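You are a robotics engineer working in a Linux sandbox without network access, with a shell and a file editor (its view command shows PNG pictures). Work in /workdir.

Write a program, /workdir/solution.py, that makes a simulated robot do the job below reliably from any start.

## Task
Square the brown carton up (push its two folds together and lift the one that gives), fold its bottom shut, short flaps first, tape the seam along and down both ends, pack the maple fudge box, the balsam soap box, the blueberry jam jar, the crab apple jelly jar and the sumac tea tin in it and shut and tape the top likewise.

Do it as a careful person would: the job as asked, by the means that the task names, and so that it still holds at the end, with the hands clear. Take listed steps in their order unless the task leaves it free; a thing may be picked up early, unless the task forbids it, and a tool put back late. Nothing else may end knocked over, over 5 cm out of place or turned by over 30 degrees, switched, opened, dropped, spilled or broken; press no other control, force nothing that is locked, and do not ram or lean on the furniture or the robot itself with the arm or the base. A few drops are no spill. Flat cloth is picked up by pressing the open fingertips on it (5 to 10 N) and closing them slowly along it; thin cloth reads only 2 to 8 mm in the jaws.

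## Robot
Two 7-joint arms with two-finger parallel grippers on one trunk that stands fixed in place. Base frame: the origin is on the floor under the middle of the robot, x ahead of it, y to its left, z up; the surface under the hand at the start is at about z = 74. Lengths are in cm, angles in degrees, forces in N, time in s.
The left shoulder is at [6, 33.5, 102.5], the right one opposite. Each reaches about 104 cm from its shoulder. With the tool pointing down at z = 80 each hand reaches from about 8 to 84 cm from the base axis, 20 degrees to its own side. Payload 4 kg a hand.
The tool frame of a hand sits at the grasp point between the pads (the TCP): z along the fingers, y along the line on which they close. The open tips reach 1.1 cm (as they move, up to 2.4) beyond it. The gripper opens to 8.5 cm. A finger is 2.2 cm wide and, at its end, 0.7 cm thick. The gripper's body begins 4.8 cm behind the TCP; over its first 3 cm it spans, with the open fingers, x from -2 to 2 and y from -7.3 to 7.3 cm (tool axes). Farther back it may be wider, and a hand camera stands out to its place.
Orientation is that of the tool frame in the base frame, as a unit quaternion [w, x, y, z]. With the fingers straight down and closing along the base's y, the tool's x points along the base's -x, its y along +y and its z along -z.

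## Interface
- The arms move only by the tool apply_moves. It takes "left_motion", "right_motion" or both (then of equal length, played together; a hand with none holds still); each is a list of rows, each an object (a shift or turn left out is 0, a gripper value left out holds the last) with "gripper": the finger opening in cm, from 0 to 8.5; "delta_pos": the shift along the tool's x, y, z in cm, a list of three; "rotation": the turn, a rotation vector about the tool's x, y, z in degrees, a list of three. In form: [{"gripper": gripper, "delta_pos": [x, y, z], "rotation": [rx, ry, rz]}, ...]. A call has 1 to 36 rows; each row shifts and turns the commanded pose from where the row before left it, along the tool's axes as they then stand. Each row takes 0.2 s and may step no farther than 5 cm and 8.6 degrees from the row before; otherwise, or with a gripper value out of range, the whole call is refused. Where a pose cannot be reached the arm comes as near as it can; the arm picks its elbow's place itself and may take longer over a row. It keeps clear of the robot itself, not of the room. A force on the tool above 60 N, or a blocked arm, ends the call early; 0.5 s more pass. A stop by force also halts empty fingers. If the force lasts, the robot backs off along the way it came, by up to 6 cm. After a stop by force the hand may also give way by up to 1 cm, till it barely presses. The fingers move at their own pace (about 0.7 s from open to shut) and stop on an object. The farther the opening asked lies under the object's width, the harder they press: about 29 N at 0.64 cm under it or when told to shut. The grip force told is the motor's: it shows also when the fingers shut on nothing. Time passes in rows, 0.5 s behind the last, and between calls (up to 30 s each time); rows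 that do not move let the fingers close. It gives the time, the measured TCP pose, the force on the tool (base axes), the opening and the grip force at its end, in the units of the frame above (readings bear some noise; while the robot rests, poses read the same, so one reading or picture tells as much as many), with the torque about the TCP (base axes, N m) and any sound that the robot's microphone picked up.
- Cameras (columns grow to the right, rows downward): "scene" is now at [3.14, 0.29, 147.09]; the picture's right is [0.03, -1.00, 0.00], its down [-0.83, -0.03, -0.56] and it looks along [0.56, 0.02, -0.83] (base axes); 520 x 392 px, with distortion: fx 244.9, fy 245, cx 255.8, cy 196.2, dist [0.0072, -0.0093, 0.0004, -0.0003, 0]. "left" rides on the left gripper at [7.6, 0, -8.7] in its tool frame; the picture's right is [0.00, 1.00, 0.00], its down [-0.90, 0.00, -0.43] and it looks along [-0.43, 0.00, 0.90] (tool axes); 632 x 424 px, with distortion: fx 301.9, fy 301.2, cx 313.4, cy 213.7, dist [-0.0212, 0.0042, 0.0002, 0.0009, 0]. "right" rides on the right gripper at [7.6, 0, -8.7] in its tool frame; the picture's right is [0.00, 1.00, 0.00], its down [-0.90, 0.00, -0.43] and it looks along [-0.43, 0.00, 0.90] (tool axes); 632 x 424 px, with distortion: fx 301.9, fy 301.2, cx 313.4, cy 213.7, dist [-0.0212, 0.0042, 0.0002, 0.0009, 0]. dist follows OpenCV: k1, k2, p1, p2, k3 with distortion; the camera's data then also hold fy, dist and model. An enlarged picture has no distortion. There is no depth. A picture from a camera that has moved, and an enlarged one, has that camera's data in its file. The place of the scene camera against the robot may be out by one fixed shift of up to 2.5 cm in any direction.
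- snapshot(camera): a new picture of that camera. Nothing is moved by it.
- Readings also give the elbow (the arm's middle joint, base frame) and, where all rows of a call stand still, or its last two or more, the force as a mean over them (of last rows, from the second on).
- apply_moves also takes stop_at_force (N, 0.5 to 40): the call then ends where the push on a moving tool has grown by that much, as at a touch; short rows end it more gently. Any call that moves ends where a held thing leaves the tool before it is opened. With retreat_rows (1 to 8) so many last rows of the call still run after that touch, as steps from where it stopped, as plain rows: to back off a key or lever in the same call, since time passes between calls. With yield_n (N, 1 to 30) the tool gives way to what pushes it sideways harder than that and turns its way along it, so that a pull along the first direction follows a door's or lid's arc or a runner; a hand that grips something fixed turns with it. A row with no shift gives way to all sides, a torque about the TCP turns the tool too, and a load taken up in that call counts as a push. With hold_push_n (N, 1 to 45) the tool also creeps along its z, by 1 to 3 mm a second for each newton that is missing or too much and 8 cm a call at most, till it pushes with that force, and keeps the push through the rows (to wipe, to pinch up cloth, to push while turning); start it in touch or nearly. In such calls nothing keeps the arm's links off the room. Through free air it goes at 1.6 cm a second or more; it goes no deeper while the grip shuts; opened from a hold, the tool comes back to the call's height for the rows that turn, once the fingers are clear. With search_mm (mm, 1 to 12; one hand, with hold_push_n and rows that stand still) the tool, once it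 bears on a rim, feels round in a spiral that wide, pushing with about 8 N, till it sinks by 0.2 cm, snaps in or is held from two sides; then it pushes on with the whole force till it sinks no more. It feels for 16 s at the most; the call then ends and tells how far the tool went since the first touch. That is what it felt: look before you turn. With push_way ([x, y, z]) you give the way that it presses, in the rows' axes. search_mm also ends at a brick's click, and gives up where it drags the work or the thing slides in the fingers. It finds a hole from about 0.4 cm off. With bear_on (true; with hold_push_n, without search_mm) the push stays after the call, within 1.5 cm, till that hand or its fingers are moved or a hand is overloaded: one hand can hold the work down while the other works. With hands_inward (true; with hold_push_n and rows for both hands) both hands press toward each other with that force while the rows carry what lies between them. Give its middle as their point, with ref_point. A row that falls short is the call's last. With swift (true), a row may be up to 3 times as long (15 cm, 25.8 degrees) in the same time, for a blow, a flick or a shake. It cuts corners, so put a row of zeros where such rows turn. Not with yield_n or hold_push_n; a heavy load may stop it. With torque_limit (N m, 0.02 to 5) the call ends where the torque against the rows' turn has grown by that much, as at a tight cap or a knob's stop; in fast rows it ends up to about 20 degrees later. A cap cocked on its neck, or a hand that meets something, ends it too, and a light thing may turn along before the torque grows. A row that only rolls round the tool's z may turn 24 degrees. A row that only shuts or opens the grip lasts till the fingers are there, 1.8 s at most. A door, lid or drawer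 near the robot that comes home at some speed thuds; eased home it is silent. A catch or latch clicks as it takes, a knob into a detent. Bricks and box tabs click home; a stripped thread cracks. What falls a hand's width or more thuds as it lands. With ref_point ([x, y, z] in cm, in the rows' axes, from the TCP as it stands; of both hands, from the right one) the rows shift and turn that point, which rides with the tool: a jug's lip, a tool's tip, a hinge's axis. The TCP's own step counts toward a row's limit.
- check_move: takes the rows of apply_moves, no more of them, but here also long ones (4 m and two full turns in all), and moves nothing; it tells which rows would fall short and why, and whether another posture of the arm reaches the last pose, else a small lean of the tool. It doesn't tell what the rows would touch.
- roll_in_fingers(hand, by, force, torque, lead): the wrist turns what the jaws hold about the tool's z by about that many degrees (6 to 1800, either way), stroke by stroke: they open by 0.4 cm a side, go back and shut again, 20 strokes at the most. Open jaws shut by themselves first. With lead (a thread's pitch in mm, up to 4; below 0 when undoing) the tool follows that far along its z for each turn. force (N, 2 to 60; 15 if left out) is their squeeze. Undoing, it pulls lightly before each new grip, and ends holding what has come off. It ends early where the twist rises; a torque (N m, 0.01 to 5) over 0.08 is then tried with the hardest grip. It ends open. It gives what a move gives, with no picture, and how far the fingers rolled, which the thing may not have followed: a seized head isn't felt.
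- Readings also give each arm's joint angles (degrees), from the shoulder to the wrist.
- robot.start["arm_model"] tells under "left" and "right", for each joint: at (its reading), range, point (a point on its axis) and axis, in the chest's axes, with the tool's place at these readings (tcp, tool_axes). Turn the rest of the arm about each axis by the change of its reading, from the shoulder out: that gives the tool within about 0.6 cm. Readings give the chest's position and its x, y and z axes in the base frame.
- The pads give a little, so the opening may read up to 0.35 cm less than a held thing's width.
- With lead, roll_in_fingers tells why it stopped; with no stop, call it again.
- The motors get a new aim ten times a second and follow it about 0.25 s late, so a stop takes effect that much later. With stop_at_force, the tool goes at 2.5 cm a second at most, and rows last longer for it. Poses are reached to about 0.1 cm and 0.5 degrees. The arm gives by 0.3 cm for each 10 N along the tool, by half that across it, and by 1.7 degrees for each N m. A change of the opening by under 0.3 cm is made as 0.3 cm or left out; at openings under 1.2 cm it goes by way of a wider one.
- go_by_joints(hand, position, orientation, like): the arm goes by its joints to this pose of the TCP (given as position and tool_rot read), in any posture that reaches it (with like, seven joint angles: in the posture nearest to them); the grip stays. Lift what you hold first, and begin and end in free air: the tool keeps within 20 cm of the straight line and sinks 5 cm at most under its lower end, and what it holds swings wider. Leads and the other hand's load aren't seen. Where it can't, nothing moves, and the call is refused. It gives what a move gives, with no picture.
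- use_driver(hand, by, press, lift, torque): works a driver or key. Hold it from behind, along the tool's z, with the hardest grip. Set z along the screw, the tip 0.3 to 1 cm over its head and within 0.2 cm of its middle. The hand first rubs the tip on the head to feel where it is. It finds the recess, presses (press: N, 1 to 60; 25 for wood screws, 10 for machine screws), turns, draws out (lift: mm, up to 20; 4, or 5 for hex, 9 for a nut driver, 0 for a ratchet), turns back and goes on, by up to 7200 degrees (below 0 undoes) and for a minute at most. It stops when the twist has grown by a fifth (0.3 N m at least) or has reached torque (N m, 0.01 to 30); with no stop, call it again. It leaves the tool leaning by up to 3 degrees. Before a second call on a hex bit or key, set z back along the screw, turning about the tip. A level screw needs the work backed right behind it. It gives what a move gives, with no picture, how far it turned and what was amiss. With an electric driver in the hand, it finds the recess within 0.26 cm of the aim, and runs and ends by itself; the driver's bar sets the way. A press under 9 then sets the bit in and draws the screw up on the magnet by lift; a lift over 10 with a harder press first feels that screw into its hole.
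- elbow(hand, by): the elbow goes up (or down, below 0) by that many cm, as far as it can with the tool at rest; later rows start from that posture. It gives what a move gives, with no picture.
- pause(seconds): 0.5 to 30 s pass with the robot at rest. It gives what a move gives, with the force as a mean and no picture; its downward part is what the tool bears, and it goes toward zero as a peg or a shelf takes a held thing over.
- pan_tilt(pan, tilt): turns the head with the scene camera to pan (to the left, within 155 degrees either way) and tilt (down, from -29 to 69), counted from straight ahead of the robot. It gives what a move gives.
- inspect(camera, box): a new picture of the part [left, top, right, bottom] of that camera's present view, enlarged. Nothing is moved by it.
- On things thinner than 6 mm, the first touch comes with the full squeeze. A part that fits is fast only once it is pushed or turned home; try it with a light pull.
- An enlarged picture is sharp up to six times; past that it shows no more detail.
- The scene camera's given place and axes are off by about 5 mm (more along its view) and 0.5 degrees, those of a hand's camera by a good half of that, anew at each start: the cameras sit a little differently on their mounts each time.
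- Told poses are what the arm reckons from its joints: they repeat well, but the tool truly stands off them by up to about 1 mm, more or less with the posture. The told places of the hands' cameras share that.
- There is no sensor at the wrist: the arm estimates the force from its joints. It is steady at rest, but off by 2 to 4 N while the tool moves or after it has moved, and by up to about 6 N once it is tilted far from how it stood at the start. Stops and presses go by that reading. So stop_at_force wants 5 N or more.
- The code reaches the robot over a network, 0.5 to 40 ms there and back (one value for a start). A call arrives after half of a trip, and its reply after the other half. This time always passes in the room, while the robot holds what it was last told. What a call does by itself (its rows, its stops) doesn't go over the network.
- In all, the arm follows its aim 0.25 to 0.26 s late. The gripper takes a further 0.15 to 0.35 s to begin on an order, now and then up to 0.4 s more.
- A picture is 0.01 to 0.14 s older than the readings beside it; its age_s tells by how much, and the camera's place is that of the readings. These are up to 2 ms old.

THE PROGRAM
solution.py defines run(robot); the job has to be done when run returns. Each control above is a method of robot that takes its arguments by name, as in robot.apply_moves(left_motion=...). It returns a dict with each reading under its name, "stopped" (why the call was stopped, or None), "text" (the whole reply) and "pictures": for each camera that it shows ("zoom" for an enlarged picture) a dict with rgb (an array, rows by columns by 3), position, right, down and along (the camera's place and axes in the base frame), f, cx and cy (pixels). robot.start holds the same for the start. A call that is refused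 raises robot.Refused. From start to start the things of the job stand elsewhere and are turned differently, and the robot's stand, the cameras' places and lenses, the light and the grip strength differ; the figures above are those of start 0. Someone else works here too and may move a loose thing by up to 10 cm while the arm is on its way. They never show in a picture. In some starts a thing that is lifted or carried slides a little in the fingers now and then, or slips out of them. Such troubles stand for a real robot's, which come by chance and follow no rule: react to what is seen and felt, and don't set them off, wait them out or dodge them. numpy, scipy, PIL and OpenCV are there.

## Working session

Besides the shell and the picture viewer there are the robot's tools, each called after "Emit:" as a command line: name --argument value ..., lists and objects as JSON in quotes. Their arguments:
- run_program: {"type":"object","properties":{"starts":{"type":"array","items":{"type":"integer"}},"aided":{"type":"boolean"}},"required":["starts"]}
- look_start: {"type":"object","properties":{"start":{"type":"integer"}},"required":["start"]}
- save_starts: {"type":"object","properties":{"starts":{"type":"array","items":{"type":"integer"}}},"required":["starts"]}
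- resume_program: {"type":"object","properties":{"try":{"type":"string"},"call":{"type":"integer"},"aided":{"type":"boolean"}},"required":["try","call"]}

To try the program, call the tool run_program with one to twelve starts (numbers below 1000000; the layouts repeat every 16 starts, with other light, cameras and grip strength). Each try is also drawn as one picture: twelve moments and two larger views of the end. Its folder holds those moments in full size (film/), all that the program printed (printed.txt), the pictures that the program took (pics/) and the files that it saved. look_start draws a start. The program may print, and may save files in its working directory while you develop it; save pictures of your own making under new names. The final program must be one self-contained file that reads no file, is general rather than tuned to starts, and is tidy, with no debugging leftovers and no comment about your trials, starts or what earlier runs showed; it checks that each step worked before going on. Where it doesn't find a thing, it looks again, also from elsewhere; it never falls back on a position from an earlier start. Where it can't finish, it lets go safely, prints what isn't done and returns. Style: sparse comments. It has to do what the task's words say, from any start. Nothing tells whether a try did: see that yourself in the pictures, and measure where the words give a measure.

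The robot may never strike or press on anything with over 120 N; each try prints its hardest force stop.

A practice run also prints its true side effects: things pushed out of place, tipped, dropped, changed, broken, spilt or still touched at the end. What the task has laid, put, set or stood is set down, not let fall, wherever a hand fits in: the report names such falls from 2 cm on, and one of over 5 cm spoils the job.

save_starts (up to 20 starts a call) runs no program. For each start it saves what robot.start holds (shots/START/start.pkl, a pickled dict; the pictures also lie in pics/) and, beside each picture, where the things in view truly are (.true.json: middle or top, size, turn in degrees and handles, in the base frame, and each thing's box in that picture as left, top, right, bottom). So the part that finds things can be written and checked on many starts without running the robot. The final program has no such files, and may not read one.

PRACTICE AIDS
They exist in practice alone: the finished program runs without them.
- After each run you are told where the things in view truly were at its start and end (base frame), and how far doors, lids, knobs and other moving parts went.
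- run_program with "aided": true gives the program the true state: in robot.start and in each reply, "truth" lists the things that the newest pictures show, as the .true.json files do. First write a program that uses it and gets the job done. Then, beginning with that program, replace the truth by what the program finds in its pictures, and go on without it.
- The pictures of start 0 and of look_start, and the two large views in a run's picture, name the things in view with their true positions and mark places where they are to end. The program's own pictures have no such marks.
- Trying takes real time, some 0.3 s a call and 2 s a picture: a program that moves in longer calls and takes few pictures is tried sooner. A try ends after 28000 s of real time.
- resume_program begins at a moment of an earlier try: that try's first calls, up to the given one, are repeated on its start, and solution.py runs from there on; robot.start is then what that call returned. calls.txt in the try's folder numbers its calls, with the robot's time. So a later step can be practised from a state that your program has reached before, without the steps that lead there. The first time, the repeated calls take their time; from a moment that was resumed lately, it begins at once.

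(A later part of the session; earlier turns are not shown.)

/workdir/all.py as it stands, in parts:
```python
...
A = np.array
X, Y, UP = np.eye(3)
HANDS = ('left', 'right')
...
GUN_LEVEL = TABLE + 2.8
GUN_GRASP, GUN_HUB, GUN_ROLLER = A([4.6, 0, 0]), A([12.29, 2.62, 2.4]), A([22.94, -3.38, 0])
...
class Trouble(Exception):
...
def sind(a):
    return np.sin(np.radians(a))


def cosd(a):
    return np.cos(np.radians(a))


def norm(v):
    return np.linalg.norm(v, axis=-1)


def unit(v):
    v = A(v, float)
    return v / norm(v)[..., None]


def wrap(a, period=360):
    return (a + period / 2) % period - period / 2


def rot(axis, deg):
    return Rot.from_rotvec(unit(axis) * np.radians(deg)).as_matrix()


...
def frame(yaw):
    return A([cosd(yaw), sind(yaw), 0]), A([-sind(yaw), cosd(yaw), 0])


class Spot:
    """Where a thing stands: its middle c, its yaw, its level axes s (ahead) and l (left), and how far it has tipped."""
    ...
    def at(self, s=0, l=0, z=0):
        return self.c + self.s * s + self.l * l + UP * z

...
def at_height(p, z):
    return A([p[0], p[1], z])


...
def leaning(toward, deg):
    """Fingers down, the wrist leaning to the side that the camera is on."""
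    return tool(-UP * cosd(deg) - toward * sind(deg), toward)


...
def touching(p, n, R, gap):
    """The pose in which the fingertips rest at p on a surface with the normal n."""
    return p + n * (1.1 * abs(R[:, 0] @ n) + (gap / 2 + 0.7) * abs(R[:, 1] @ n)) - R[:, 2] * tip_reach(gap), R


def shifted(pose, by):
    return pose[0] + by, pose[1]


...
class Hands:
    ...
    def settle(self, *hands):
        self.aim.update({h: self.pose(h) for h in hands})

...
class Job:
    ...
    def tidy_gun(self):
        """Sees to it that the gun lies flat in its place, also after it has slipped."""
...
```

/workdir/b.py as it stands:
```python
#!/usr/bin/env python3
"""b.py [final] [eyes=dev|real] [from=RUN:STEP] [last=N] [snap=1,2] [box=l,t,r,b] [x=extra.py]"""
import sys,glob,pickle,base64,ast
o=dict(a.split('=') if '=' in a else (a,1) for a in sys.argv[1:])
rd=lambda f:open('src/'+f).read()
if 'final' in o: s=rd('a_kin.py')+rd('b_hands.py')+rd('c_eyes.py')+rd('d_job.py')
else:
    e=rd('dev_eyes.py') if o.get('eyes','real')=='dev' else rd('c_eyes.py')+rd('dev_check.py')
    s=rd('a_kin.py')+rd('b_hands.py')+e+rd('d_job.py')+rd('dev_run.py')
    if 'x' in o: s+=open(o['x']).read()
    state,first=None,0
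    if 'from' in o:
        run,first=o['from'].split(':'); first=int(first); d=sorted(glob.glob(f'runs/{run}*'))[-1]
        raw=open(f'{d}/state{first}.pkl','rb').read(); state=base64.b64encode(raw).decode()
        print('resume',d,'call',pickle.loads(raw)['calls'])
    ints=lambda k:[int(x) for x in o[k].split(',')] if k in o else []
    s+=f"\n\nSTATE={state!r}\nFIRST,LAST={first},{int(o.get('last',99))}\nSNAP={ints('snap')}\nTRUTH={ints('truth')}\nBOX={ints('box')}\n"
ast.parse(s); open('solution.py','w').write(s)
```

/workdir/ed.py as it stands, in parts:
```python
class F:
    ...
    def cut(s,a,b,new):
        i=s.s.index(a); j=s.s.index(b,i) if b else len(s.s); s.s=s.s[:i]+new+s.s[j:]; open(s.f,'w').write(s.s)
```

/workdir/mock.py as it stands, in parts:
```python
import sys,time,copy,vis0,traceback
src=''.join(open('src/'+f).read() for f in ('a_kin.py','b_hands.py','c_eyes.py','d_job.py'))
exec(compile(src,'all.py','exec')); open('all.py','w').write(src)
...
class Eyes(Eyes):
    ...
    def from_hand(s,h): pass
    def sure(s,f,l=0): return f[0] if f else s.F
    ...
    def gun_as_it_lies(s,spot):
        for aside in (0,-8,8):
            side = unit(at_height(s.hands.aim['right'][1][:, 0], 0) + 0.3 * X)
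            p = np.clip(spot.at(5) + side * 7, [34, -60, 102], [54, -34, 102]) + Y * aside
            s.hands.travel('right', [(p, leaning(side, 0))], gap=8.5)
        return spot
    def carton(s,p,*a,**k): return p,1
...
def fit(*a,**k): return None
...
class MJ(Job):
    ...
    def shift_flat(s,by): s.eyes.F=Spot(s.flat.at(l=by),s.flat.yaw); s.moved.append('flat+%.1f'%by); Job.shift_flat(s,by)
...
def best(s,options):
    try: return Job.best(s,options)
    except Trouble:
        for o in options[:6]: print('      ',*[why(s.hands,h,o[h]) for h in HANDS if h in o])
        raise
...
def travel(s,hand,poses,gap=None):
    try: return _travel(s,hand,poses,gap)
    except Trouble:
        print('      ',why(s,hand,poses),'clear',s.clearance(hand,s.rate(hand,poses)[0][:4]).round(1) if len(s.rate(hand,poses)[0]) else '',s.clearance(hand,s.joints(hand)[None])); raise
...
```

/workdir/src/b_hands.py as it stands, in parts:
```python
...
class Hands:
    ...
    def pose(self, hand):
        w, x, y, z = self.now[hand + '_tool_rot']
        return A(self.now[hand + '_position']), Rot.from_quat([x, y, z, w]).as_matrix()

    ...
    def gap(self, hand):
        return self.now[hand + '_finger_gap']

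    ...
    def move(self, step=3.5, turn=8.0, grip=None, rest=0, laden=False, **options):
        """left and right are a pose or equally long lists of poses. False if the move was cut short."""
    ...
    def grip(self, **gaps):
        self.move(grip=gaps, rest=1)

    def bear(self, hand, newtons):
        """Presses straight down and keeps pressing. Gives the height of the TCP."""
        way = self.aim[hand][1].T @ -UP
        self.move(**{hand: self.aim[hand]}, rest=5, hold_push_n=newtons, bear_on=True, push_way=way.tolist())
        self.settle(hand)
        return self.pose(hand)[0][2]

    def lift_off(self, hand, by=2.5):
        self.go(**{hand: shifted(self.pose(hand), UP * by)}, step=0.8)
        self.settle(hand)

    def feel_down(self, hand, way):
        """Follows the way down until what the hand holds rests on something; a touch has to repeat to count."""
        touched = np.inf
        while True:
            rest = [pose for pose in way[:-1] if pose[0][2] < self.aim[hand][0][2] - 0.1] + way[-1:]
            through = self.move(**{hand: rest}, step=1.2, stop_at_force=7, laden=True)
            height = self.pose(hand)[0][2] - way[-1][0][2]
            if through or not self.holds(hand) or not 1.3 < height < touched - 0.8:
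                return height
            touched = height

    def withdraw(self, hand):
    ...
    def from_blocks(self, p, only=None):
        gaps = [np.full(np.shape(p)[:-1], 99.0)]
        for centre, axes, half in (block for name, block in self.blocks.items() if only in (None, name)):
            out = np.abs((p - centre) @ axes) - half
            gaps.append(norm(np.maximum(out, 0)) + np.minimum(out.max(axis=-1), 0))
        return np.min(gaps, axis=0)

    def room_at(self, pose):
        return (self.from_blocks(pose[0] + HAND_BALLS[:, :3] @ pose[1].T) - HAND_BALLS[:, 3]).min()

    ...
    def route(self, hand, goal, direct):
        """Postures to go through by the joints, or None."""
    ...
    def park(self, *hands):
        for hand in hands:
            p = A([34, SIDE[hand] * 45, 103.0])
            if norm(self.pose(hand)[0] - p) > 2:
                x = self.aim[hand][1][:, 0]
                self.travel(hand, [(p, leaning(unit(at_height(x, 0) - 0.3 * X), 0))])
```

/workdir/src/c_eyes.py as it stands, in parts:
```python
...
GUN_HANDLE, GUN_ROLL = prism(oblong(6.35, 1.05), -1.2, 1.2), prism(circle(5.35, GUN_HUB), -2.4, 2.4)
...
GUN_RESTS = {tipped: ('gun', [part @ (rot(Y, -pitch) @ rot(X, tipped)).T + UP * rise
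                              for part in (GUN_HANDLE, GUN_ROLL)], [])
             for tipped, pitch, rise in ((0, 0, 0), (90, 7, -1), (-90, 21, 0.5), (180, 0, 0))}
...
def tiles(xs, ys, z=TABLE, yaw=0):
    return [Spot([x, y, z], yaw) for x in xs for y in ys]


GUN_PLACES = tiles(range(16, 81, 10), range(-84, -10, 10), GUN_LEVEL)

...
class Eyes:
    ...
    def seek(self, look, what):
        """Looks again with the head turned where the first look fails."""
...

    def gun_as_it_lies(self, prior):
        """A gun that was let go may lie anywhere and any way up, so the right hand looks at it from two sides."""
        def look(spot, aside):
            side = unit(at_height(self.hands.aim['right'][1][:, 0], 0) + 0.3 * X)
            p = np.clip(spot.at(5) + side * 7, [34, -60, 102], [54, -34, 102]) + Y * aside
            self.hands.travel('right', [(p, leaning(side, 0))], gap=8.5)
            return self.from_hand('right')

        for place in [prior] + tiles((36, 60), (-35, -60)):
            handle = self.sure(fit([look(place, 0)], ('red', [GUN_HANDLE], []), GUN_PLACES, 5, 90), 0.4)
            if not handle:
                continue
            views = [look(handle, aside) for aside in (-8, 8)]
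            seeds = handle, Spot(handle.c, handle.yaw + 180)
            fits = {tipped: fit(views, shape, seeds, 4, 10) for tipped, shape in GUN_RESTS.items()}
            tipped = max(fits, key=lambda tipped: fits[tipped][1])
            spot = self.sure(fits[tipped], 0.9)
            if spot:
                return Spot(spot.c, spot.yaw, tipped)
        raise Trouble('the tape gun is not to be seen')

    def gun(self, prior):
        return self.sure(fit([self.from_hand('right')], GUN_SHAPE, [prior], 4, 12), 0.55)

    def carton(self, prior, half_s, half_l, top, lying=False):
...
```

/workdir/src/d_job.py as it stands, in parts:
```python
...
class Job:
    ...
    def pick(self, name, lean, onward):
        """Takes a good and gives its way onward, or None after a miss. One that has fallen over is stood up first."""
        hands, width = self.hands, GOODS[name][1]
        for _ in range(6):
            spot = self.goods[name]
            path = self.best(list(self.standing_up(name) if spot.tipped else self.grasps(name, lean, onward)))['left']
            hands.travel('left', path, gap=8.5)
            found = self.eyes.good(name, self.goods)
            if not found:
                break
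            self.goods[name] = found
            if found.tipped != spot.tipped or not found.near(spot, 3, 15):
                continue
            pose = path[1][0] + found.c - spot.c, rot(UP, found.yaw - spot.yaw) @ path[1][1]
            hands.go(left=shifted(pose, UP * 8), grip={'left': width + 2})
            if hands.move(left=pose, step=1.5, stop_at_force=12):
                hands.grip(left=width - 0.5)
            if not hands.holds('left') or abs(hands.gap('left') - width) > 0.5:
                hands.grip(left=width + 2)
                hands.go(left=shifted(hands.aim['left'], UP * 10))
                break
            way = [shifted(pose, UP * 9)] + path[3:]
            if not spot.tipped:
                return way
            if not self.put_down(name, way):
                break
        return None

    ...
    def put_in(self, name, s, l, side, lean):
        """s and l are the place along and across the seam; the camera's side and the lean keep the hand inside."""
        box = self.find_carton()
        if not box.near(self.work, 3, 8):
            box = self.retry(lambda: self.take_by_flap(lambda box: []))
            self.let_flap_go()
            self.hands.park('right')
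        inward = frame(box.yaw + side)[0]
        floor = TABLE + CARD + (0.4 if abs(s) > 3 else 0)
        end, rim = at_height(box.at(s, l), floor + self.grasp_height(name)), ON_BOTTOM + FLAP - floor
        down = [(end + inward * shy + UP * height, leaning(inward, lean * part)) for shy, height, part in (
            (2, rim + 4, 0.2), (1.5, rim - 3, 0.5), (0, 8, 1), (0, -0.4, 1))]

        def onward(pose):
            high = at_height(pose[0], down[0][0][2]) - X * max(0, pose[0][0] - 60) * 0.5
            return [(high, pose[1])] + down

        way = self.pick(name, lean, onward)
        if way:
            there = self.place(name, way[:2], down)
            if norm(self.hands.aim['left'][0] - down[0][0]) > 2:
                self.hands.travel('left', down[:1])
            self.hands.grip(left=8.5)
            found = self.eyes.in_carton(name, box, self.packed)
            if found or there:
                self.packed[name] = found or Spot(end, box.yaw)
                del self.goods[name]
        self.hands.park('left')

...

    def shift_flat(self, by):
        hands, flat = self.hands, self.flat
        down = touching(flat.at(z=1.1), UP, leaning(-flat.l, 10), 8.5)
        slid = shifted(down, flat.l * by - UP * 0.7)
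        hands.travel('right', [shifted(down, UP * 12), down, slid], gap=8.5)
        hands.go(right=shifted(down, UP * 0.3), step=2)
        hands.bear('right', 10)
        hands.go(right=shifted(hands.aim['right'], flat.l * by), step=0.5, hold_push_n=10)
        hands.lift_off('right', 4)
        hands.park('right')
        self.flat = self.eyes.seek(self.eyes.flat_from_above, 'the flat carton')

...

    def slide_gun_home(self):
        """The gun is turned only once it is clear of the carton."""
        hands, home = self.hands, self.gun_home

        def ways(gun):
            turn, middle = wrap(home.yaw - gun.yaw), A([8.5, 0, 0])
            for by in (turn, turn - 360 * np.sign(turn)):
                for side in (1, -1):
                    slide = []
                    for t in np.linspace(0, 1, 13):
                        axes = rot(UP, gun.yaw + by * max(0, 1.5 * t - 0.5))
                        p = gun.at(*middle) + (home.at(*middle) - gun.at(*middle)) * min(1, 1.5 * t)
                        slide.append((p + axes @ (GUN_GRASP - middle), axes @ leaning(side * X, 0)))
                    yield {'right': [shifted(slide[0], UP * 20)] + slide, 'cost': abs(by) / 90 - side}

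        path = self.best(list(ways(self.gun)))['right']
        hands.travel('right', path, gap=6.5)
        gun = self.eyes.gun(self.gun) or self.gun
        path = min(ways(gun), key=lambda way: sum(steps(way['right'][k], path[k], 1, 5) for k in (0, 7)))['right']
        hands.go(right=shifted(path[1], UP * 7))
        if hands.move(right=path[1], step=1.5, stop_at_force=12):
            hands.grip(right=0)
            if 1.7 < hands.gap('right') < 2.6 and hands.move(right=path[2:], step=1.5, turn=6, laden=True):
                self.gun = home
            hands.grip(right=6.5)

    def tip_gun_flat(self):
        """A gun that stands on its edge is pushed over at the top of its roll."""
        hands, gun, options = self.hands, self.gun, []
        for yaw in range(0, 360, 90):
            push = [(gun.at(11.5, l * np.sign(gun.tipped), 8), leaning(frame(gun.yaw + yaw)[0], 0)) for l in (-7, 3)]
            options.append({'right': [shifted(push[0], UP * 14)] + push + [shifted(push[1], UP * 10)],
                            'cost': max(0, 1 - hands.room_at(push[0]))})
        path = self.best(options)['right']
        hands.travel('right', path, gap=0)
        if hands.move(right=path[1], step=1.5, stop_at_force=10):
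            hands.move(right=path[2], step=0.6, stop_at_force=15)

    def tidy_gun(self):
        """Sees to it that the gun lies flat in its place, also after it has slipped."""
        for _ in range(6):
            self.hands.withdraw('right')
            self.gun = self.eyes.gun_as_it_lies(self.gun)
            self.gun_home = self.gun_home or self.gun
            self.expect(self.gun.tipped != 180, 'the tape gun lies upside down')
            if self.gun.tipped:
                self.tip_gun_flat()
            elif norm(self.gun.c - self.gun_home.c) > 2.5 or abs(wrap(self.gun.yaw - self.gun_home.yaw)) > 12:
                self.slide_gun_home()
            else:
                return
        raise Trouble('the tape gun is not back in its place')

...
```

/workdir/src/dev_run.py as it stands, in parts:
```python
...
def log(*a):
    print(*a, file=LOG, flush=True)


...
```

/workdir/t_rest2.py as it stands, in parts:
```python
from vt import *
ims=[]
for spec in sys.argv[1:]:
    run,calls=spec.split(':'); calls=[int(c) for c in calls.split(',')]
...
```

View /workdir/v/m.png

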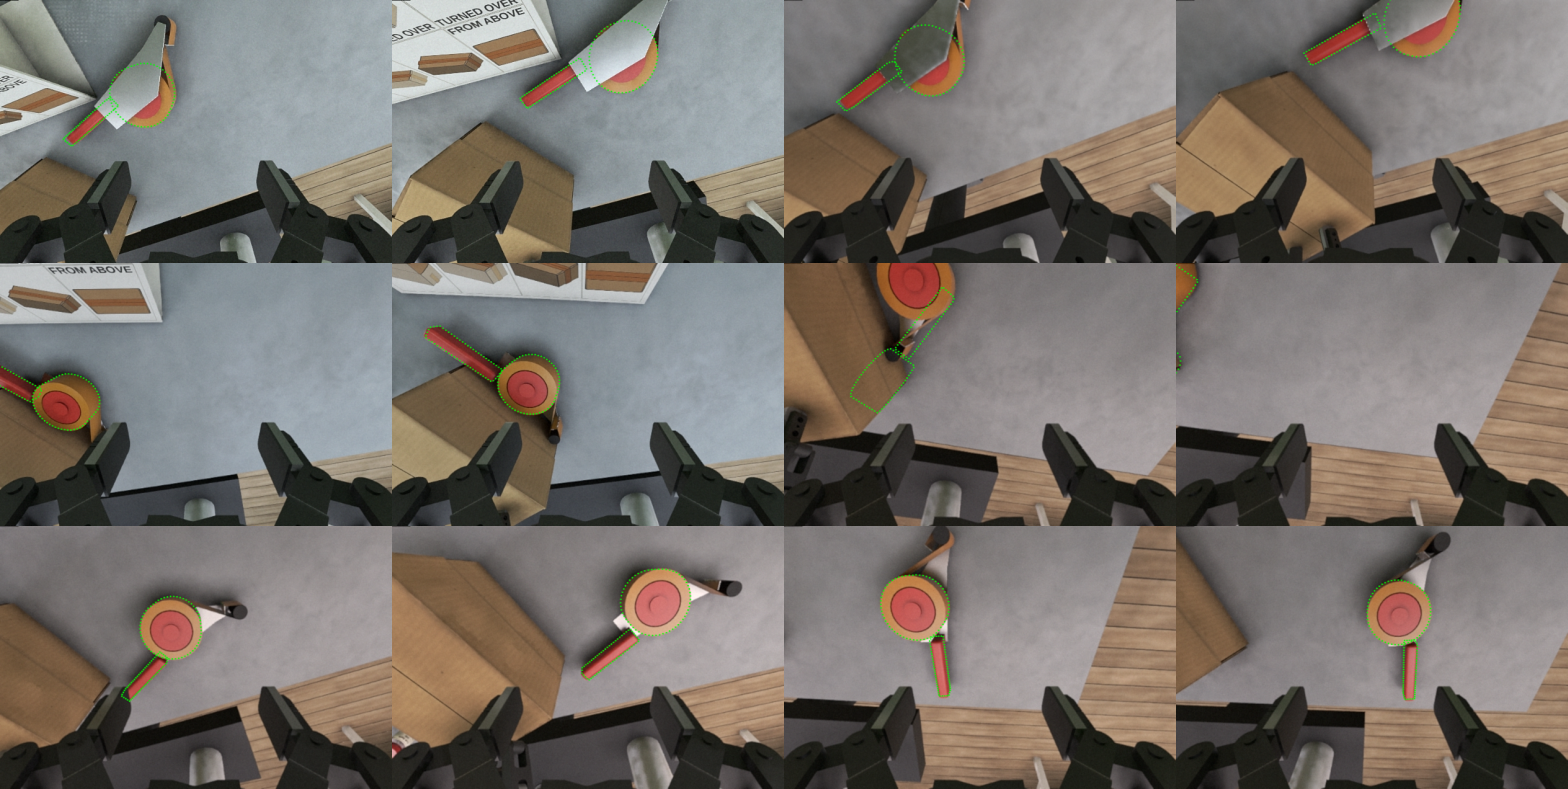

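```bash
cd /workdir && cat ed.py && cat > e1.py <<'E'
from ed import *
f=F('c_eyes.py')
f.cut("    def gun_as_it_lies(self, prior):","    def gun(self, prior):",'''    def gun_as_it_lies(self, prior):
        """A gun that was let go may lie anywhere and any way up, so the right hand looks at it from two sides."""
        def look(spot, aside):
            p = np.clip(spot.at(5) - X * 6, [34, -60, 102], [54, -32, 102]) + Y * aside
            self.hands.travel('right', [(p, leaning(X, -20))], gap=8.5)
            return self.from_hand('right')

        def at_rest(views, handle):
            seeds = handle, Spot(handle.c, handle.yaw + 180)
            fits = {tipped: fit(views, shape, seeds, 4, 10) for tipped, shape in GUN_RESTS.items()}
            tipped, (spot, score) = max(fits.items(), key=lambda item: item[1][1])
            return Spot(spot.c, spot.yaw, tipped), score

        for place in [prior] + tiles((55, 35), (-32, -60)):
            view = look(place, 0)
            handle = self.sure(fit([view], ('red', [GUN_HANDLE], []), GUN_PLACES, 5, 90), 0.4)
            if handle:
                spot, _ = at_rest([view], handle)
                spot = self.sure(at_rest([look(spot, aside) for aside in (-8, 8)], spot), 0.7)
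                if spot:
                    return spot
        raise Trouble('the tape gun is not to be seen')

''')
f("range(-84, -10, 10), GUN_LEVEL)","range(-84, 0, 10), GUN_LEVEL)")
f=F('d_job.py')
f.cut("    def shift_flat(self, by):","        hands.park('right')\n        self.flat = self.eyes.seek(self.eyes.flat_from_above, 'the flat carton')\n\n    def square",'''    def shift_flat(self, by):
        hands, flat = self.hands, self.flat
        hands.drag('right', touching(flat.at(z=1.1), UP, leaning(-flat.l, 10), 8.5), 8.5, flat.l * by)
''')
f.cut("    def slide_gun_home(self):","    def tip_gun_flat(self):",'''    def sliding(self, turn):
        """The handle's way home along the table. The gun is turned only once it is clear of the carton."""
        gun, middle = self.gun, A([8.5, 0, 0])
        for t in np.linspace(0, 1, 13):
            axes = rot(UP, gun.yaw + turn * max(0, 1.5 * t - 0.5))
            p = gun.at(*middle) + (self.gun_home.at(*middle) - gun.at(*middle)) * min(1, 1.5 * t)
            yield p + axes @ (GUN_GRASP - middle), axes

    def swivelling(self, turn):
        """Lifted by its handle's end, the gun swivels down in the fingers and can be laid on its other side."""
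        gun, home, reach = self.gun, self.gun_home, 28.4
        end, hanging = gun.at(-4.3), home.at(4, 0, reach - 0.5)
        yield end, rot(UP, gun.yaw)
        for t in np.linspace(0, 1, 7):
            p = at_height(end + (hanging - end) * t, hanging[2])
            yield p, rot(UP, gun.yaw + turn * t) @ rot(Y, -30 * t)
        for a in range(90, -1, -10):
            p = home.at(reach * (1 - cosd(a)) - 4.3, 0, reach * sind(a) - 2.6 * (1 - cosd(a)))
            yield p, rot(UP, gun.yaw + turn) @ rot(Y, a / 3)

    def bring_gun_home(self, route):
        hands, options = self.hands, []
        turn = wrap(self.gun_home.yaw - self.gun.yaw + self.gun.tipped)
        for by in (turn, turn - 360 * np.sign(turn)):
            for side in (1, -1):
                way = [(p, axes @ leaning(side * X, 0)) for p, axes in route(by)]
                if hands.room_at(way[0]) > 0:
                    options.append({'right': [shifted(way[0], UP * 18)] + way, 'cost': abs(by) / 90 - side})
        if not options:
            return self.draw_gun_clear()
        path = self.best(options)['right']
        hands.travel('right', path, gap=6.5)
        if hands.move(right=path[1], step=1.5, stop_at_force=12):
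            hands.grip(right=0)
            if 1.7 < hands.gap('right') < 2.6 and hands.move(right=path[2:], step=1.5, turn=6, laden=True):
                self.gun = self.gun_home
            hands.grip(right=6.5)

    def draw_gun_clear(self):
        """Where the hand has no room at the handle, the gun is drawn away by its hub."""
        hub = self.gun.at(GUN_HUB[0], GUN_HUB[1] * cosd(self.gun.tipped), 3)

        def merit(way):
            room = np.minimum(8, self.hands.from_blocks(hub + np.outer([4, 8, 12], way)))
            return room.sum() + way @ unit(self.gun_home.c - hub)

        way = max((frame(yaw)[0] for yaw in range(-150, -29, 15)), key=merit)
        self.hands.drag('right', touching(hub, UP, leaning(way, 25), 0), 0, way * 12)

''')
f.cut("        for _ in range(6):\n            self.hands.withdraw('right')","        raise Trouble('the tape gun is not back in its place')",'''        for _ in range(8):
            self.hands.withdraw('right')
            gun = self.gun = self.eyes.gun_as_it_lies(self.gun)
            home = self.gun_home = self.gun_home or gun
            if abs(gun.tipped) == 90:
                self.tip_gun_flat()
            elif gun.tipped:
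                self.bring_gun_home(self.swivelling)
            elif norm(gun.c - home.c) > 2.5 or abs(wrap(gun.yaw - home.yaw)) > 12:
                self.bring_gun_home(self.sliding)
            else:
                return
''')
f=F('b_hands.py')
f("    def feel_down(self, hand, way):",'''    def drag(self, hand, pose, gap, by):
        """Presses the fingertips on a light thing and draws it along the table."""
        self.travel(hand, [shifted(pose, UP * 12), pose, shifted(pose, by)], gap)
        if self.move(**{hand: shifted(pose, UP * 0.4)}, step=2, stop_at_force=12):
            self.bear(hand, 10)
            self.move(**{hand: shifted(self.aim[hand], by)}, step=0.5, hold_push_n=10,
                      push_way=(pose[1].T @ -UP).tolist())
        self.lift_off(hand, 4)

    def feel_down(self, hand, way):''')
E
python3 e1.py && git diff --stat 2>/dev/null; sed -n '/def shift_flat/,/def square/p' src/d_job.py; cat mock.py | cut -c1-170
```

```text
class F:
    def __init__(s,f): s.f='src/'+f if '/' not in f else f; s.s=open(s.f).read()
    def __call__(s,a,b,n=1):
        assert s.s.count(a)==n,(s.s.count(a),a)
        s.s=s.s.replace(a,b); open(s.f,'w').write(s.s)
    def cut(s,a,b,new):
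        i=s.s.index(a); j=s.s.index(b,i) if b else len(s.s); s.s=s.s[:i]+new+s.s[j:]; open(s.f,'w').write(s.s)
    def shift_flat(self, by):
        hands, flat = self.hands, self.flat
        hands.drag('right', touching(flat.at(z=1.1), UP, leaning(-flat.l, 10), 8.5), 8.5, flat.l * by)
        hands.park('right')
        self.flat = self.eyes.seek(self.eyes.flat_from_above, 'the flat carton')

    def square(self):
import sys,time,copy,vis0,traceback
src=''.join(open('src/'+f).read() for f in ('a_kin.py','b_hands.py','c_eyes.py','d_job.py'))
exec(compile(src,'all.py','exec')); open('all.py','w').write(src)
EDGE=[32.5,18,32.5,18,23,33,27.5,23,18,18,32.5,22.5,22.5,18,18,28]
FOOT={0:(84.4,-18.5,-1),2:(83,-11,-2),5:(77,-10.6,-8),6:(74.8,-16.6,8),10:(84,-27.5,-2),15:(76.5,-1.5,6)}
import json,os
LAY=json.load(open('layouts.json')) if os.path.exists('layouts.json') else {}
class Refused(Exception): pass
class Mock:
    Refused=Refused
    def __init__(s,k):
        s.k=k; s.start=vis0.start(k); s.arm={h:Arm(s.start,h) for h in HANDS}
        s.q={h:np.radians([s.start[h+'_joint angles']]) for h in HANDS}
        s.cmd={h:tuple(x[0] for x in s.arm[h].forward(s.q[h])[:2]) for h in HANDS}
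        s.gap={h:8.5 for h in HANDS}; s.calls=0; s.shut={h:0 for h in HANDS}; s.rows=0; s.swings=0; s.log={}; s.worst={}; s.stage=''; s.job=None
    def reply(s,**kw):
        r={'stopped':None,'heard':'rip snap',**kw}
        for h in HANDS:
            x,y,z,w=Rot.from_matrix(s.cmd[h][1]).as_quat()
            r.update({h+'_position':s.cmd[h][0].tolist(),h+'_tool_rot':[w,x,y,z],h+'_force':[0,0,0],h+'_torque':[0,0,0],h+'_finger_gap':s.gap[h]+0.2,h+'_grip_force':20*s.
        s.calls+=1
        return r
    def note(s,key,v):
        d=s.log.setdefault(s.stage,{}); d[key]=min(d.get(key,99),v)
    def watch(s):
        H=s.job.hands; B={h:H.balls(h,s.q[h])[0] for h in HANDS}
        G=norm(B['left'][:,None]-B['right'])-BALL_RADII-BALL_RADII[:,None]
        s.note('hands',min(G[:10].min(),G[:,:10].min())); G[:10]=99; G[:,:10]=99; s.note('arms',G.min())
        if G.min()<s.log[s.stage].get('arms',99)+1e-9: s.worst[s.stage]=(np.unravel_index(G.argmin(),G.shape),[f.lineno for f in traceback.extract_stack() if f.name in ('
        for h in HANDS:
            b=B[h]
            s.note('post',min((np.hypot(norm(b[:-2,:2]-f),np.maximum(b[:-2,2]-t,0))-r-BALL_RADII[:-2]).min() for f,t,r in POSTS))
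            s.note('low',(b[5:,2]-BALL_RADII[5:]).min()-74)
            s.note('room',np.degrees(np.minimum(s.q[h]-s.arm[h].low,s.arm[h].high-s.q[h])).min())
            rm=np.degrees(np.minimum(s.q[h]-s.arm[h].low,s.arm[h].high-s.q[h]))[0]
            if rm.min()<=s.log[s.stage]['room']: s.worst[s.stage+'room']=(h,int(rm.argmin())+1,s.cmd[h][0].round().tolist(),s.cmd[h][1][:,2].round(1).tolist(),[f.name for
            s.note('-strain',-s.arm[h].strain(s.q[h])[0])
            if 'leaflet' in H.blocks:
                c,ax,hf=H.blocks['leaflet']; s.note('leaf',(norm(np.maximum(np.abs((b-c)@ax)-hf,0))-BALL_RADII).min())
    def apply_moves(s,left_motion=None,right_motion=None,**kw):
        M={h:m for h,m in (('left',left_motion),('right',right_motion)) if m}
        n=len(next(iter(M.values()))); assert n<=36
        for i in range(n):
            for h,m in M.items():
                r=m[i]; p,R=s.cmd[h]
                assert norm(A(r['delta_pos']))<=5 and norm(A(r['rotation']))<=8.6
                s.cmd[h]=p+R@r['delta_pos'],R@Rot.from_rotvec(np.radians(r['rotation'])).as_matrix()
                if 'gripper' in r: s.shut[h]=r['gripper']<s.gap[h]
                s.gap[h]=r.get('gripper',s.gap[h])
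                s.q[h],ok=s.arm[h].solve(s.cmd[h],s.q[h],12)
                if not ok[0]:
                    print('   SHORT',s.stage,h,s.cmd[h][0].round(1),s.cmd[h][1][:,2].round(2),np.degrees(s.q[h][0]).round())
                    return s.reply(**{h+' hand out of reach':1})
            s.rows+=1
            if i%2==0 or i==n-1: s.watch()
        return s.reply()
    def go_by_joints(s,hand,position,orientation,like):
        w,x,y,z=orientation; s.cmd[hand]=A(position),Rot.from_quat([x,y,z,w]).as_matrix()
        s.q[hand],ok=s.arm[hand].solve(s.cmd[hand],np.radians([like]),20); assert ok[0]
        s.swings+=1
        return s.reply()
class Eyes(Eyes):
    def __init__(s,robot,hands):
        super().__init__(robot,hands); s.k=robot.k; T=s.T=vis0.truth(s.k); s.T.update(LAY.get(str(s.k),{}))
        c=T['brown carton']; y0=c['yaw']+90
        front=Spot(at_height(c['centre'],TABLE),y0); s.F=Spot(front.at(l=-8.5),y0)
        if 'red tape gun' in T: g=Spot(at_height(T['red tape gun']['centre'],GUN_LEVEL),T['red tape gun']['yaw'])
        else: g=Spot(at_height(front.c+[3,-42,0],GUN_LEVEL),y0+5)
        s.G=Spot(g.at(-8.5,-2.0),g.yaw)
    def face(s,p): pass
    def from_hand(s,h): pass
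    def sure(s,f,l=0): return f[0] if f else s.F
    def flat_from_above(s,depth=0): return s.F
    def leaflet(s):
        T=s.T
        if 'carton leaflet' in T: L=Spot(at_height(T['carton leaflet']['centre'],TABLE),T['carton leaflet']['yaw']+90); return Spot(L.at(-9.65),L.yaw)
        return Spot([*FOOT[s.k][:2],TABLE],FOOT[s.k][2])
    def borders(s,th): return Spot([EDGE[s.k],0,TABLE],0),Spot([0,LEFT[s.k],TABLE],-90)
    def goods(s,g): return g if g is not GOODS else {n:Spot(at_height(s.T[n]['centre'],TABLE),s.T[n]['yaw']) for n in GOODS}
    def good(s,n,g): return g[n]
    def flat(s,p): return p
    def gun(s,p): return p
    def gun_from_above(s): return s.G
    def gun_as_it_lies(s,spot):
        for aside in (0,-8,8):
            side = unit(at_height(s.hands.aim['right'][1][:, 0], 0) + 0.3 * X)
            p = np.clip(spot.at(5) + side * 7, [34, -60, 102], [54, -34, 102]) + Y * aside
            s.hands.travel('right', [(p, leaning(side, 0))], gap=8.5)
        return spot
    def carton(s,p,*a,**k): return p,1
    def taped(s,box):
        peek = box.at(HALF_LONG + 3, 0, 3.5), leaning(box.s, 0)
        s.hands.travel('right', [shifted(peek, UP * 5), peek], gap=8.5); s.hands.go(right=peek); s.hands.back_off('right'); return True
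    def gun_in_hand(s): return np.zeros(4)
    def between_fingers(s,*a): pass
    def in_carton(s,*a): pass
def fit(*a,**k): return None
LEFT=[47,36,58,58,42,52,58,52,42,52,42,58,42,42,42,45]
class MJ(Job):
    def expect(s,ok,t,k=Trouble):
        if 'reach' in t or 'free place' in t or 'tape does' in t or 'packed' in t: Job.expect(s,ok,t)
    def shift_flat(s,by): s.eyes.F=Spot(s.flat.at(l=by),s.flat.yaw); s.moved.append('flat+%.1f'%by); Job.shift_flat(s,by)
    def feel_wall(s,pose_at,sign): s.hands.go(right=pose_at(0)); return 0
    def set_aside(s,n):
        a=s.goods[n].c; Job.set_aside(s,n); s.moved.append('%s%s>%s'%(n[:4],a[:2].round().astype(int).tolist(),s.goods[n].c[:2].round().astype(int).tolist()))
_b0=Job.best
def why(H,hand,poses):
    for n in range(1,len(poses)+1):
        if not len(H.rate(hand,poses[:n])[0]):
            return '%s pose %d/%d %s z%s x%s alone:%d'%(hand,n,len(poses),poses[n-1][0].round(1),poses[n-1][1][:,2].round(2),poses[n-1][1][:,0].round(2),len(H.rate(hand,p
    return hand+' reachable; cost %.1f'%H.cost(hand,poses)
def best(s,options):
    try: return Job.best(s,options)
    except Trouble:
        for o in options[:6]: print('      ',*[why(s.hands,h,o[h]) for h in HANDS if h in o])
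        raise
MJ.best=best
_travel=Hands.travel
def travel(s,hand,poses,gap=None):
    try: return _travel(s,hand,poses,gap)
    except Trouble:
        print('      ',why(s,hand,poses),'clear',s.clearance(hand,s.rate(hand,poses)[0][:4]).round(1) if len(s.rate(hand,poses)[0]) else '',s.clearance(hand,s.joints(hand
Hands.travel=travel
if __name__=='__main__':
  for k in map(int,sys.argv[1:]):
    r=Mock(k); j=r.job=MJ(r); j.moved=[]; t0=time.time(); res='ok'
    for name,step in j.steps():
        r.stage=name
        try: step()
        except Trouble as t: res='FAIL %s: %s'%(name,t); break
    print(k,res,'work',j.work.c[:2].round(1),round(j.work.yaw),'cant',[(j.cant(b),round(float(j.behind(b,j.cant(b))),1)) for z in (ON_FLAPS,ON_BOTTOM) for b in [Spot(at_h
    lim={'hands':-2.5,'arms':1,'post':3,'low':6,'-strain':-99,'room':5,'leaf':2}
    for st,d in r.log.items():
        bad={a:round(float(v),1) for a,v in d.items() if v<lim[a]}
        if bad: print('    ',st,bad,r.worst[st+'room'] if 'room' in bad else '',*([[int(i) for i in r.worst[st][0]],r.worst[st][1],r.worst[st][2]] if 'arms' in bad and os
```

```bash
cd /workdir && ls runs/060_start87 | head; ls runs/060_start87/pics | sed -n '/39[0-9]\|4[0-2][0-9]/p' | tr '\n' ' '; sed -n '395,404p' runs/060_start87/calls.txt | cut -c1-200; cat runs/060_start87/printed.txt | head -20; tail -4 runs/063_start73/log.txt | cut -c1-200; ls runs/063_start73
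```

```text
calls.txt
film
film.png
pics
printed.txt
solution.py
390_right.json 390_right.png 394_right.json 394_right.png 400_scene.json 400_scene.png 401_right.json 401_right.png 403_scene.json 403_scene.png 404_scene.json 404_scene.png 405_right.json 405_right.png 407_scene.json 407_scene.png 408_scene.json 408_scene.png 409_right.json 409_right.png 411_scene.json 411_scene.png 414_right.json 414_right.png 420_scene.json 420_scene.png 421_right.json 421_right.png 425_right.json 425_right.png 395 895.1 s snapshot
396 897.6 s apply_moves
397 898.3 s apply_moves
398 899.1 s apply_moves
399 899.9 s apply_moves
400 900.6 s apply_moves
401 901.3 s apply_moves
402 902.1 s apply_moves
403 902.8 s apply_moves
404 905.9 s apply_moves
Once more: the tape gun slipped out.
Once more: the tape gun slipped out.
Once more: a hand came down on the gun.
The carton is packed and taped.
194 t420 back_off:364 go_b l[42.2,21.9,100.4] F[2,0,-1] g7.0/0   q[-16, 34, -68, 93, 37, 90, 95] 
195 t422 back_off:364 go_b l[37.7,33.8,100.7] F[1,-2,-1] g7.0/0   q[-50, 34, -83, 101, 32, 88, 114] 
196 t425 back_off:364 go_b l[34.0,45.0,103.0] F[1,0,-2] g7.0/0   q[-92, 28, -98, 107, 29, 79, 144] 
197 t428 back_off:364 appl r[34.1,-45.0,102.9] F[-1,0,-1] g7.5/0   
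calls.txt
data.pkl
film
film.png
log.txt
pics
printed.txt
solution.py
state0.pkl
state1.pkl
state2.pkl
state3.pkl
state4.pkl
state5.pkl
state6.pkl
```

```bash
cd /workdir && cat runs/060_start87/pics/401_right.json | cut -c1-600; echo; grep -c . runs/060_start87/calls.txt; grep -n "snapshot\|inspect" runs/060_start87/calls.txt | tail -42 | awk '{printf "%s:%s ", $1,$2}'; echo; ls runs/060_start87/pics/*.png | tail -42 | xargs -n1 basename | tr '\n' ' '
```

```text
{"position": [36.22, -52.27, 111.81], "right": [-0.9573, -0.2892, -0.0043], "down": [-0.2628, 0.8633, 0.4308], "along": [-0.1209, 0.4135, -0.9024], "f": 301.9, "cx": 313.4, "cy": 213.7, "fy": 301.2, "dist": [-0.0212, 0.0042, 0.0002, 0.0009, 0], "model": "radial", "age_s": 0.14}

444
270:270:596.9 271:271:597.1 273:273:601.2 282:282:628.4 284:284:632.4 285:285:632.5 287:287:637.5 296:296:665.1 298:298:669.1 299:299:669.2 303:303:679.5 312:312:705.7 314:314:709.5 315:315:709.6 320:320:721.6 321:321:721.7 343:343:783.3 347:347:789.8 353:353:801.0 354:354:801.0 356:356:808.0 357:357:808.1 358:358:808.1 360:360:815.2 361:361:815.3 362:362:815.3 364:364:822.2 367:367:832.6 373:373:841.3 374:374:841.3 378:378:860.3 386:386:877.2 390:390:883.9 393:393:891.4 395:395:895.1 406:406:908.8 412:412:919.9 415:415:931.2 426:426:946.1 428:428:949.5 433:433:959.8 437:437:965.0 
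312_zoom.png 313_zoom.png 315_left.png 325_left.png 327_zoom.png 328_zoom.png 330_left.png 340_left.png 342_zoom.png 343_zoom.png 347_left.png 357_left.png 359_zoom.png 360_zoom.png 365_zoom.png 366_zoom.png 390_right.png 394_right.png 400_scene.png 401_right.png 403_scene.png 404_scene.png 405_right.png 407_scene.png 408_scene.png 409_right.png 411_scene.png 414_right.png 420_scene.png 421_right.png 425_right.png 433_right.png 437_right.png 441_right.png 443_right.png 454_right.png 460_right.png 463_right.png 475_right.png 477_right.png 482_zoom.png 486_right.png 
```

```bash
cd /workdir && cat > x_res.py <<'E'


def recover(job):
    hands = job.hands
    hands.settle(*HANDS)
    if ZERO:
        job.eyes.shift = {k: np.zeros(3) for k in job.eyes.shift}
    job.gun_home = job.gun
    log('HOME', job.gun.c.round(1), round(job.gun.yaw))
    seen = job.eyes.gun_as_it_lies

    def lies(prior):
        g = seen(prior)
        log('LIES', g.c.round(1), round(g.yaw), g.tipped)
        print('lies', g.c.round(1), round(g.yaw), g.tipped)
        hands.robot.snapshot(camera='scene')
        return g
    job.eyes.gun_as_it_lies = lies
    job.tidy_gun()


ZERO = False
_steps = Job.steps
Job.steps = lambda self: [('recover', lambda: recover(self))] * 11
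E
./b.py from=063_start76:6 last=6 x=x_res.py
```

```text
resume runs/063_start76 call 151
```

Emit:
resume_program --try "063_start76" --call 172 --aided true

```text
start 76: the program crashed; ended at 442 s after 25 calls; force stops 0; side effects: gift carton back bottom is still touched; gift carton front bottom is still touched; picture: runs/064_start76/film.png
truly, at the start (base frame, cm): brown carton middle [35.4, -4.3, 74.2], turned -92.0 degrees; maple fudge box middle [41.0, 22.5, 75.7], turned 74.0 degrees; brown carton inside top [30.9, -4.1, 82.8], turned -92.0 degrees; balsam soap box middle [54.6, 30.5, 75.4], turned 51.0 degrees; blueberry jam jar middle [39.1, 32.7, 77.0], turned -48.0 degrees; crab apple jelly jar middle [49.3, 11.5, 77.0], turned 147.0 degrees; sumac tea tin middle [31.1, 20.7, 77.1], turned 37.0 degrees; carton leaflet middle [72.2, -3.9, 87.3], turned -96.0 degrees; brown carton back top flap middle [44.2, -21.6, 75.2], turned to 0.0 degrees (shut 90.0, open 0.0); brown carton front top flap middle [44.8, -4.6, 74.2], turned to 0.0 degrees (shut 90.0, open 0.0); brown carton left top flap middle [44.5, -1.1, 74.9], turned to 0.0 degrees (shut 90.0, open 0.0); brown carton back wall middle [34.8, -21.3, 75.2], turned to 178.0 degrees (shut 90.0, open 0.0); brown carton left wall middle [35.5, -0.8, 74.9], turned to 2.0 degrees (shut 90.0, open 0.0); brown carton back bottom flap middle [25.4, -20.9, 75.2], turned to 0.0 degrees (shut 90.0, open 0.0); brown carton front bottom flap middle [26.0, -4.0, 74.2], turned to 0.0 degrees (shut 90.0, open 0.0); brown carton left bottom flap middle [26.5, -0.5, 74.9], turned to 0.0 degrees (shut 90.0, open 0.0)
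truly, at the end (base frame, cm): brown carton middle [35.7, 5.4, 87.6], turned -148.0 degrees; maple fudge box middle [33.9, 43.1, 75.7], turned 76.0 degrees; brown carton inside top [40.3, -1.9, 92.1], turned -148.0 degrees; balsam soap box middle [54.6, 30.5, 75.4], turned 51.0 degrees; blueberry jam jar middle [39.1, 32.7, 77.0], turned -48.0 degrees; crab apple jelly jar middle [47.0, 38.1, 77.0], turned -84.0 degrees; sumac tea tin middle [31.1, 20.7, 77.1], turned 37.0 degrees; brown carton right bottom flap middle [33.4, -6.4, 92.3], turned to 90.0 degrees (shut 90.0, open 0.0); brown carton right wall middle [29.7, -8.6, 87.6], turned to 87.7 degrees (shut 90.0, open 0.0); brown carton back bottom flap middle [42.0, -6.0, 92.7], turned to 90.3 degrees (shut 90.0, open 0.0); brown carton front bottom flap middle [38.0, 1.7, 92.7], turned to 90.3 degrees (shut 90.0, open 0.0); brown carton back wall middle [44.3, -9.6, 87.6], turned to 92.3 degrees (shut 90.0, open 0.0); brown carton right top flap middle [29.7, -8.6, 78.6], turned to -0.0 degrees (shut 90.0, open 0.0); brown carton left bottom flap middle [46.6, 2.2, 92.3], turned to 90.0 degrees (shut 90.0, open 0.0); brown carton back top flap middle [44.4, -9.7, 78.3], turned to -0.6 degrees (shut 90.0, open 0.0); brown carton front top flap middle [35.7, 5.3, 78.3], turned to 1.3 degrees (shut 90.0, open 0.0)
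truly, parts that move: brown carton back top flap turns from 90 (shut) to 0 (open) degrees: 0 at the start, -1.2 to 1.5 on the way, -0.6 at the end; brown carton front top flap turns from 90 (shut) to 0 (open) degrees: 0 at the start, 0 to 1.5 on the way, 1.3 at the end; brown carton left top flap turns from 90 (shut) to 0 (open) degrees: 0 at the start, 0 to 0 on the way, -0 at the end; brown carton back wall turns from 90 (shut) to 0 (open) degrees: 178 at the start, 87.7 to 178 on the way, 92.3 at the end; brown carton left wall turns from 90 (shut) to 0 (open) degrees: 2 at the start, 2 to 92.3 on the way, 87.7 at the end; brown carton back bottom flap turns from 90 (shut) to 0 (open) degrees: 0 at the start, -0.3 to 90.3 on the way, 90.3 at the end; brown carton front bottom flap turns from 90 (shut) to 0 (open) degrees: 0 at the start, -3.3 to 90.3 on the way, 90.3 at the end; brown carton left bottom flap turns from 90 (shut) to 0 (open) degrees: 0 at the start, 0 to 134.2 on the way, 90 at the end
lies [ 56.9 -21.   76.8] -77 180
lies [ 39.4 -46.9  76.8] 6 0
Traceback (most recent call last):
  File "solution.py", line 1996, in run
    pickle.dump({'calls': CALLS[0], 'job': part(job), 'eyes': part(job.eyes), 'blocks': job.hands.blocks, 'aim': job.hands.aim}, open('state%d.pkl' % (LAST + 1), 'wb'))
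    ~~~~~~~~~~~^^^^^^^^^^^^^^^^^^^^^^^^^^^^^^^^^^^^^^^^^^^^^^^^^^^^^^^^^^^^^^^^^^^^^^^^^^^^^^^^^^^^^^^^^^^^^^^^^^^^^^^^^^^^^^^^^^^^^^^^^^^^^^^^^^^^^^^^^^^^^^^^^^^^^^^^^
AttributeError: Can't get local object 'recover.<locals>.lies'
```

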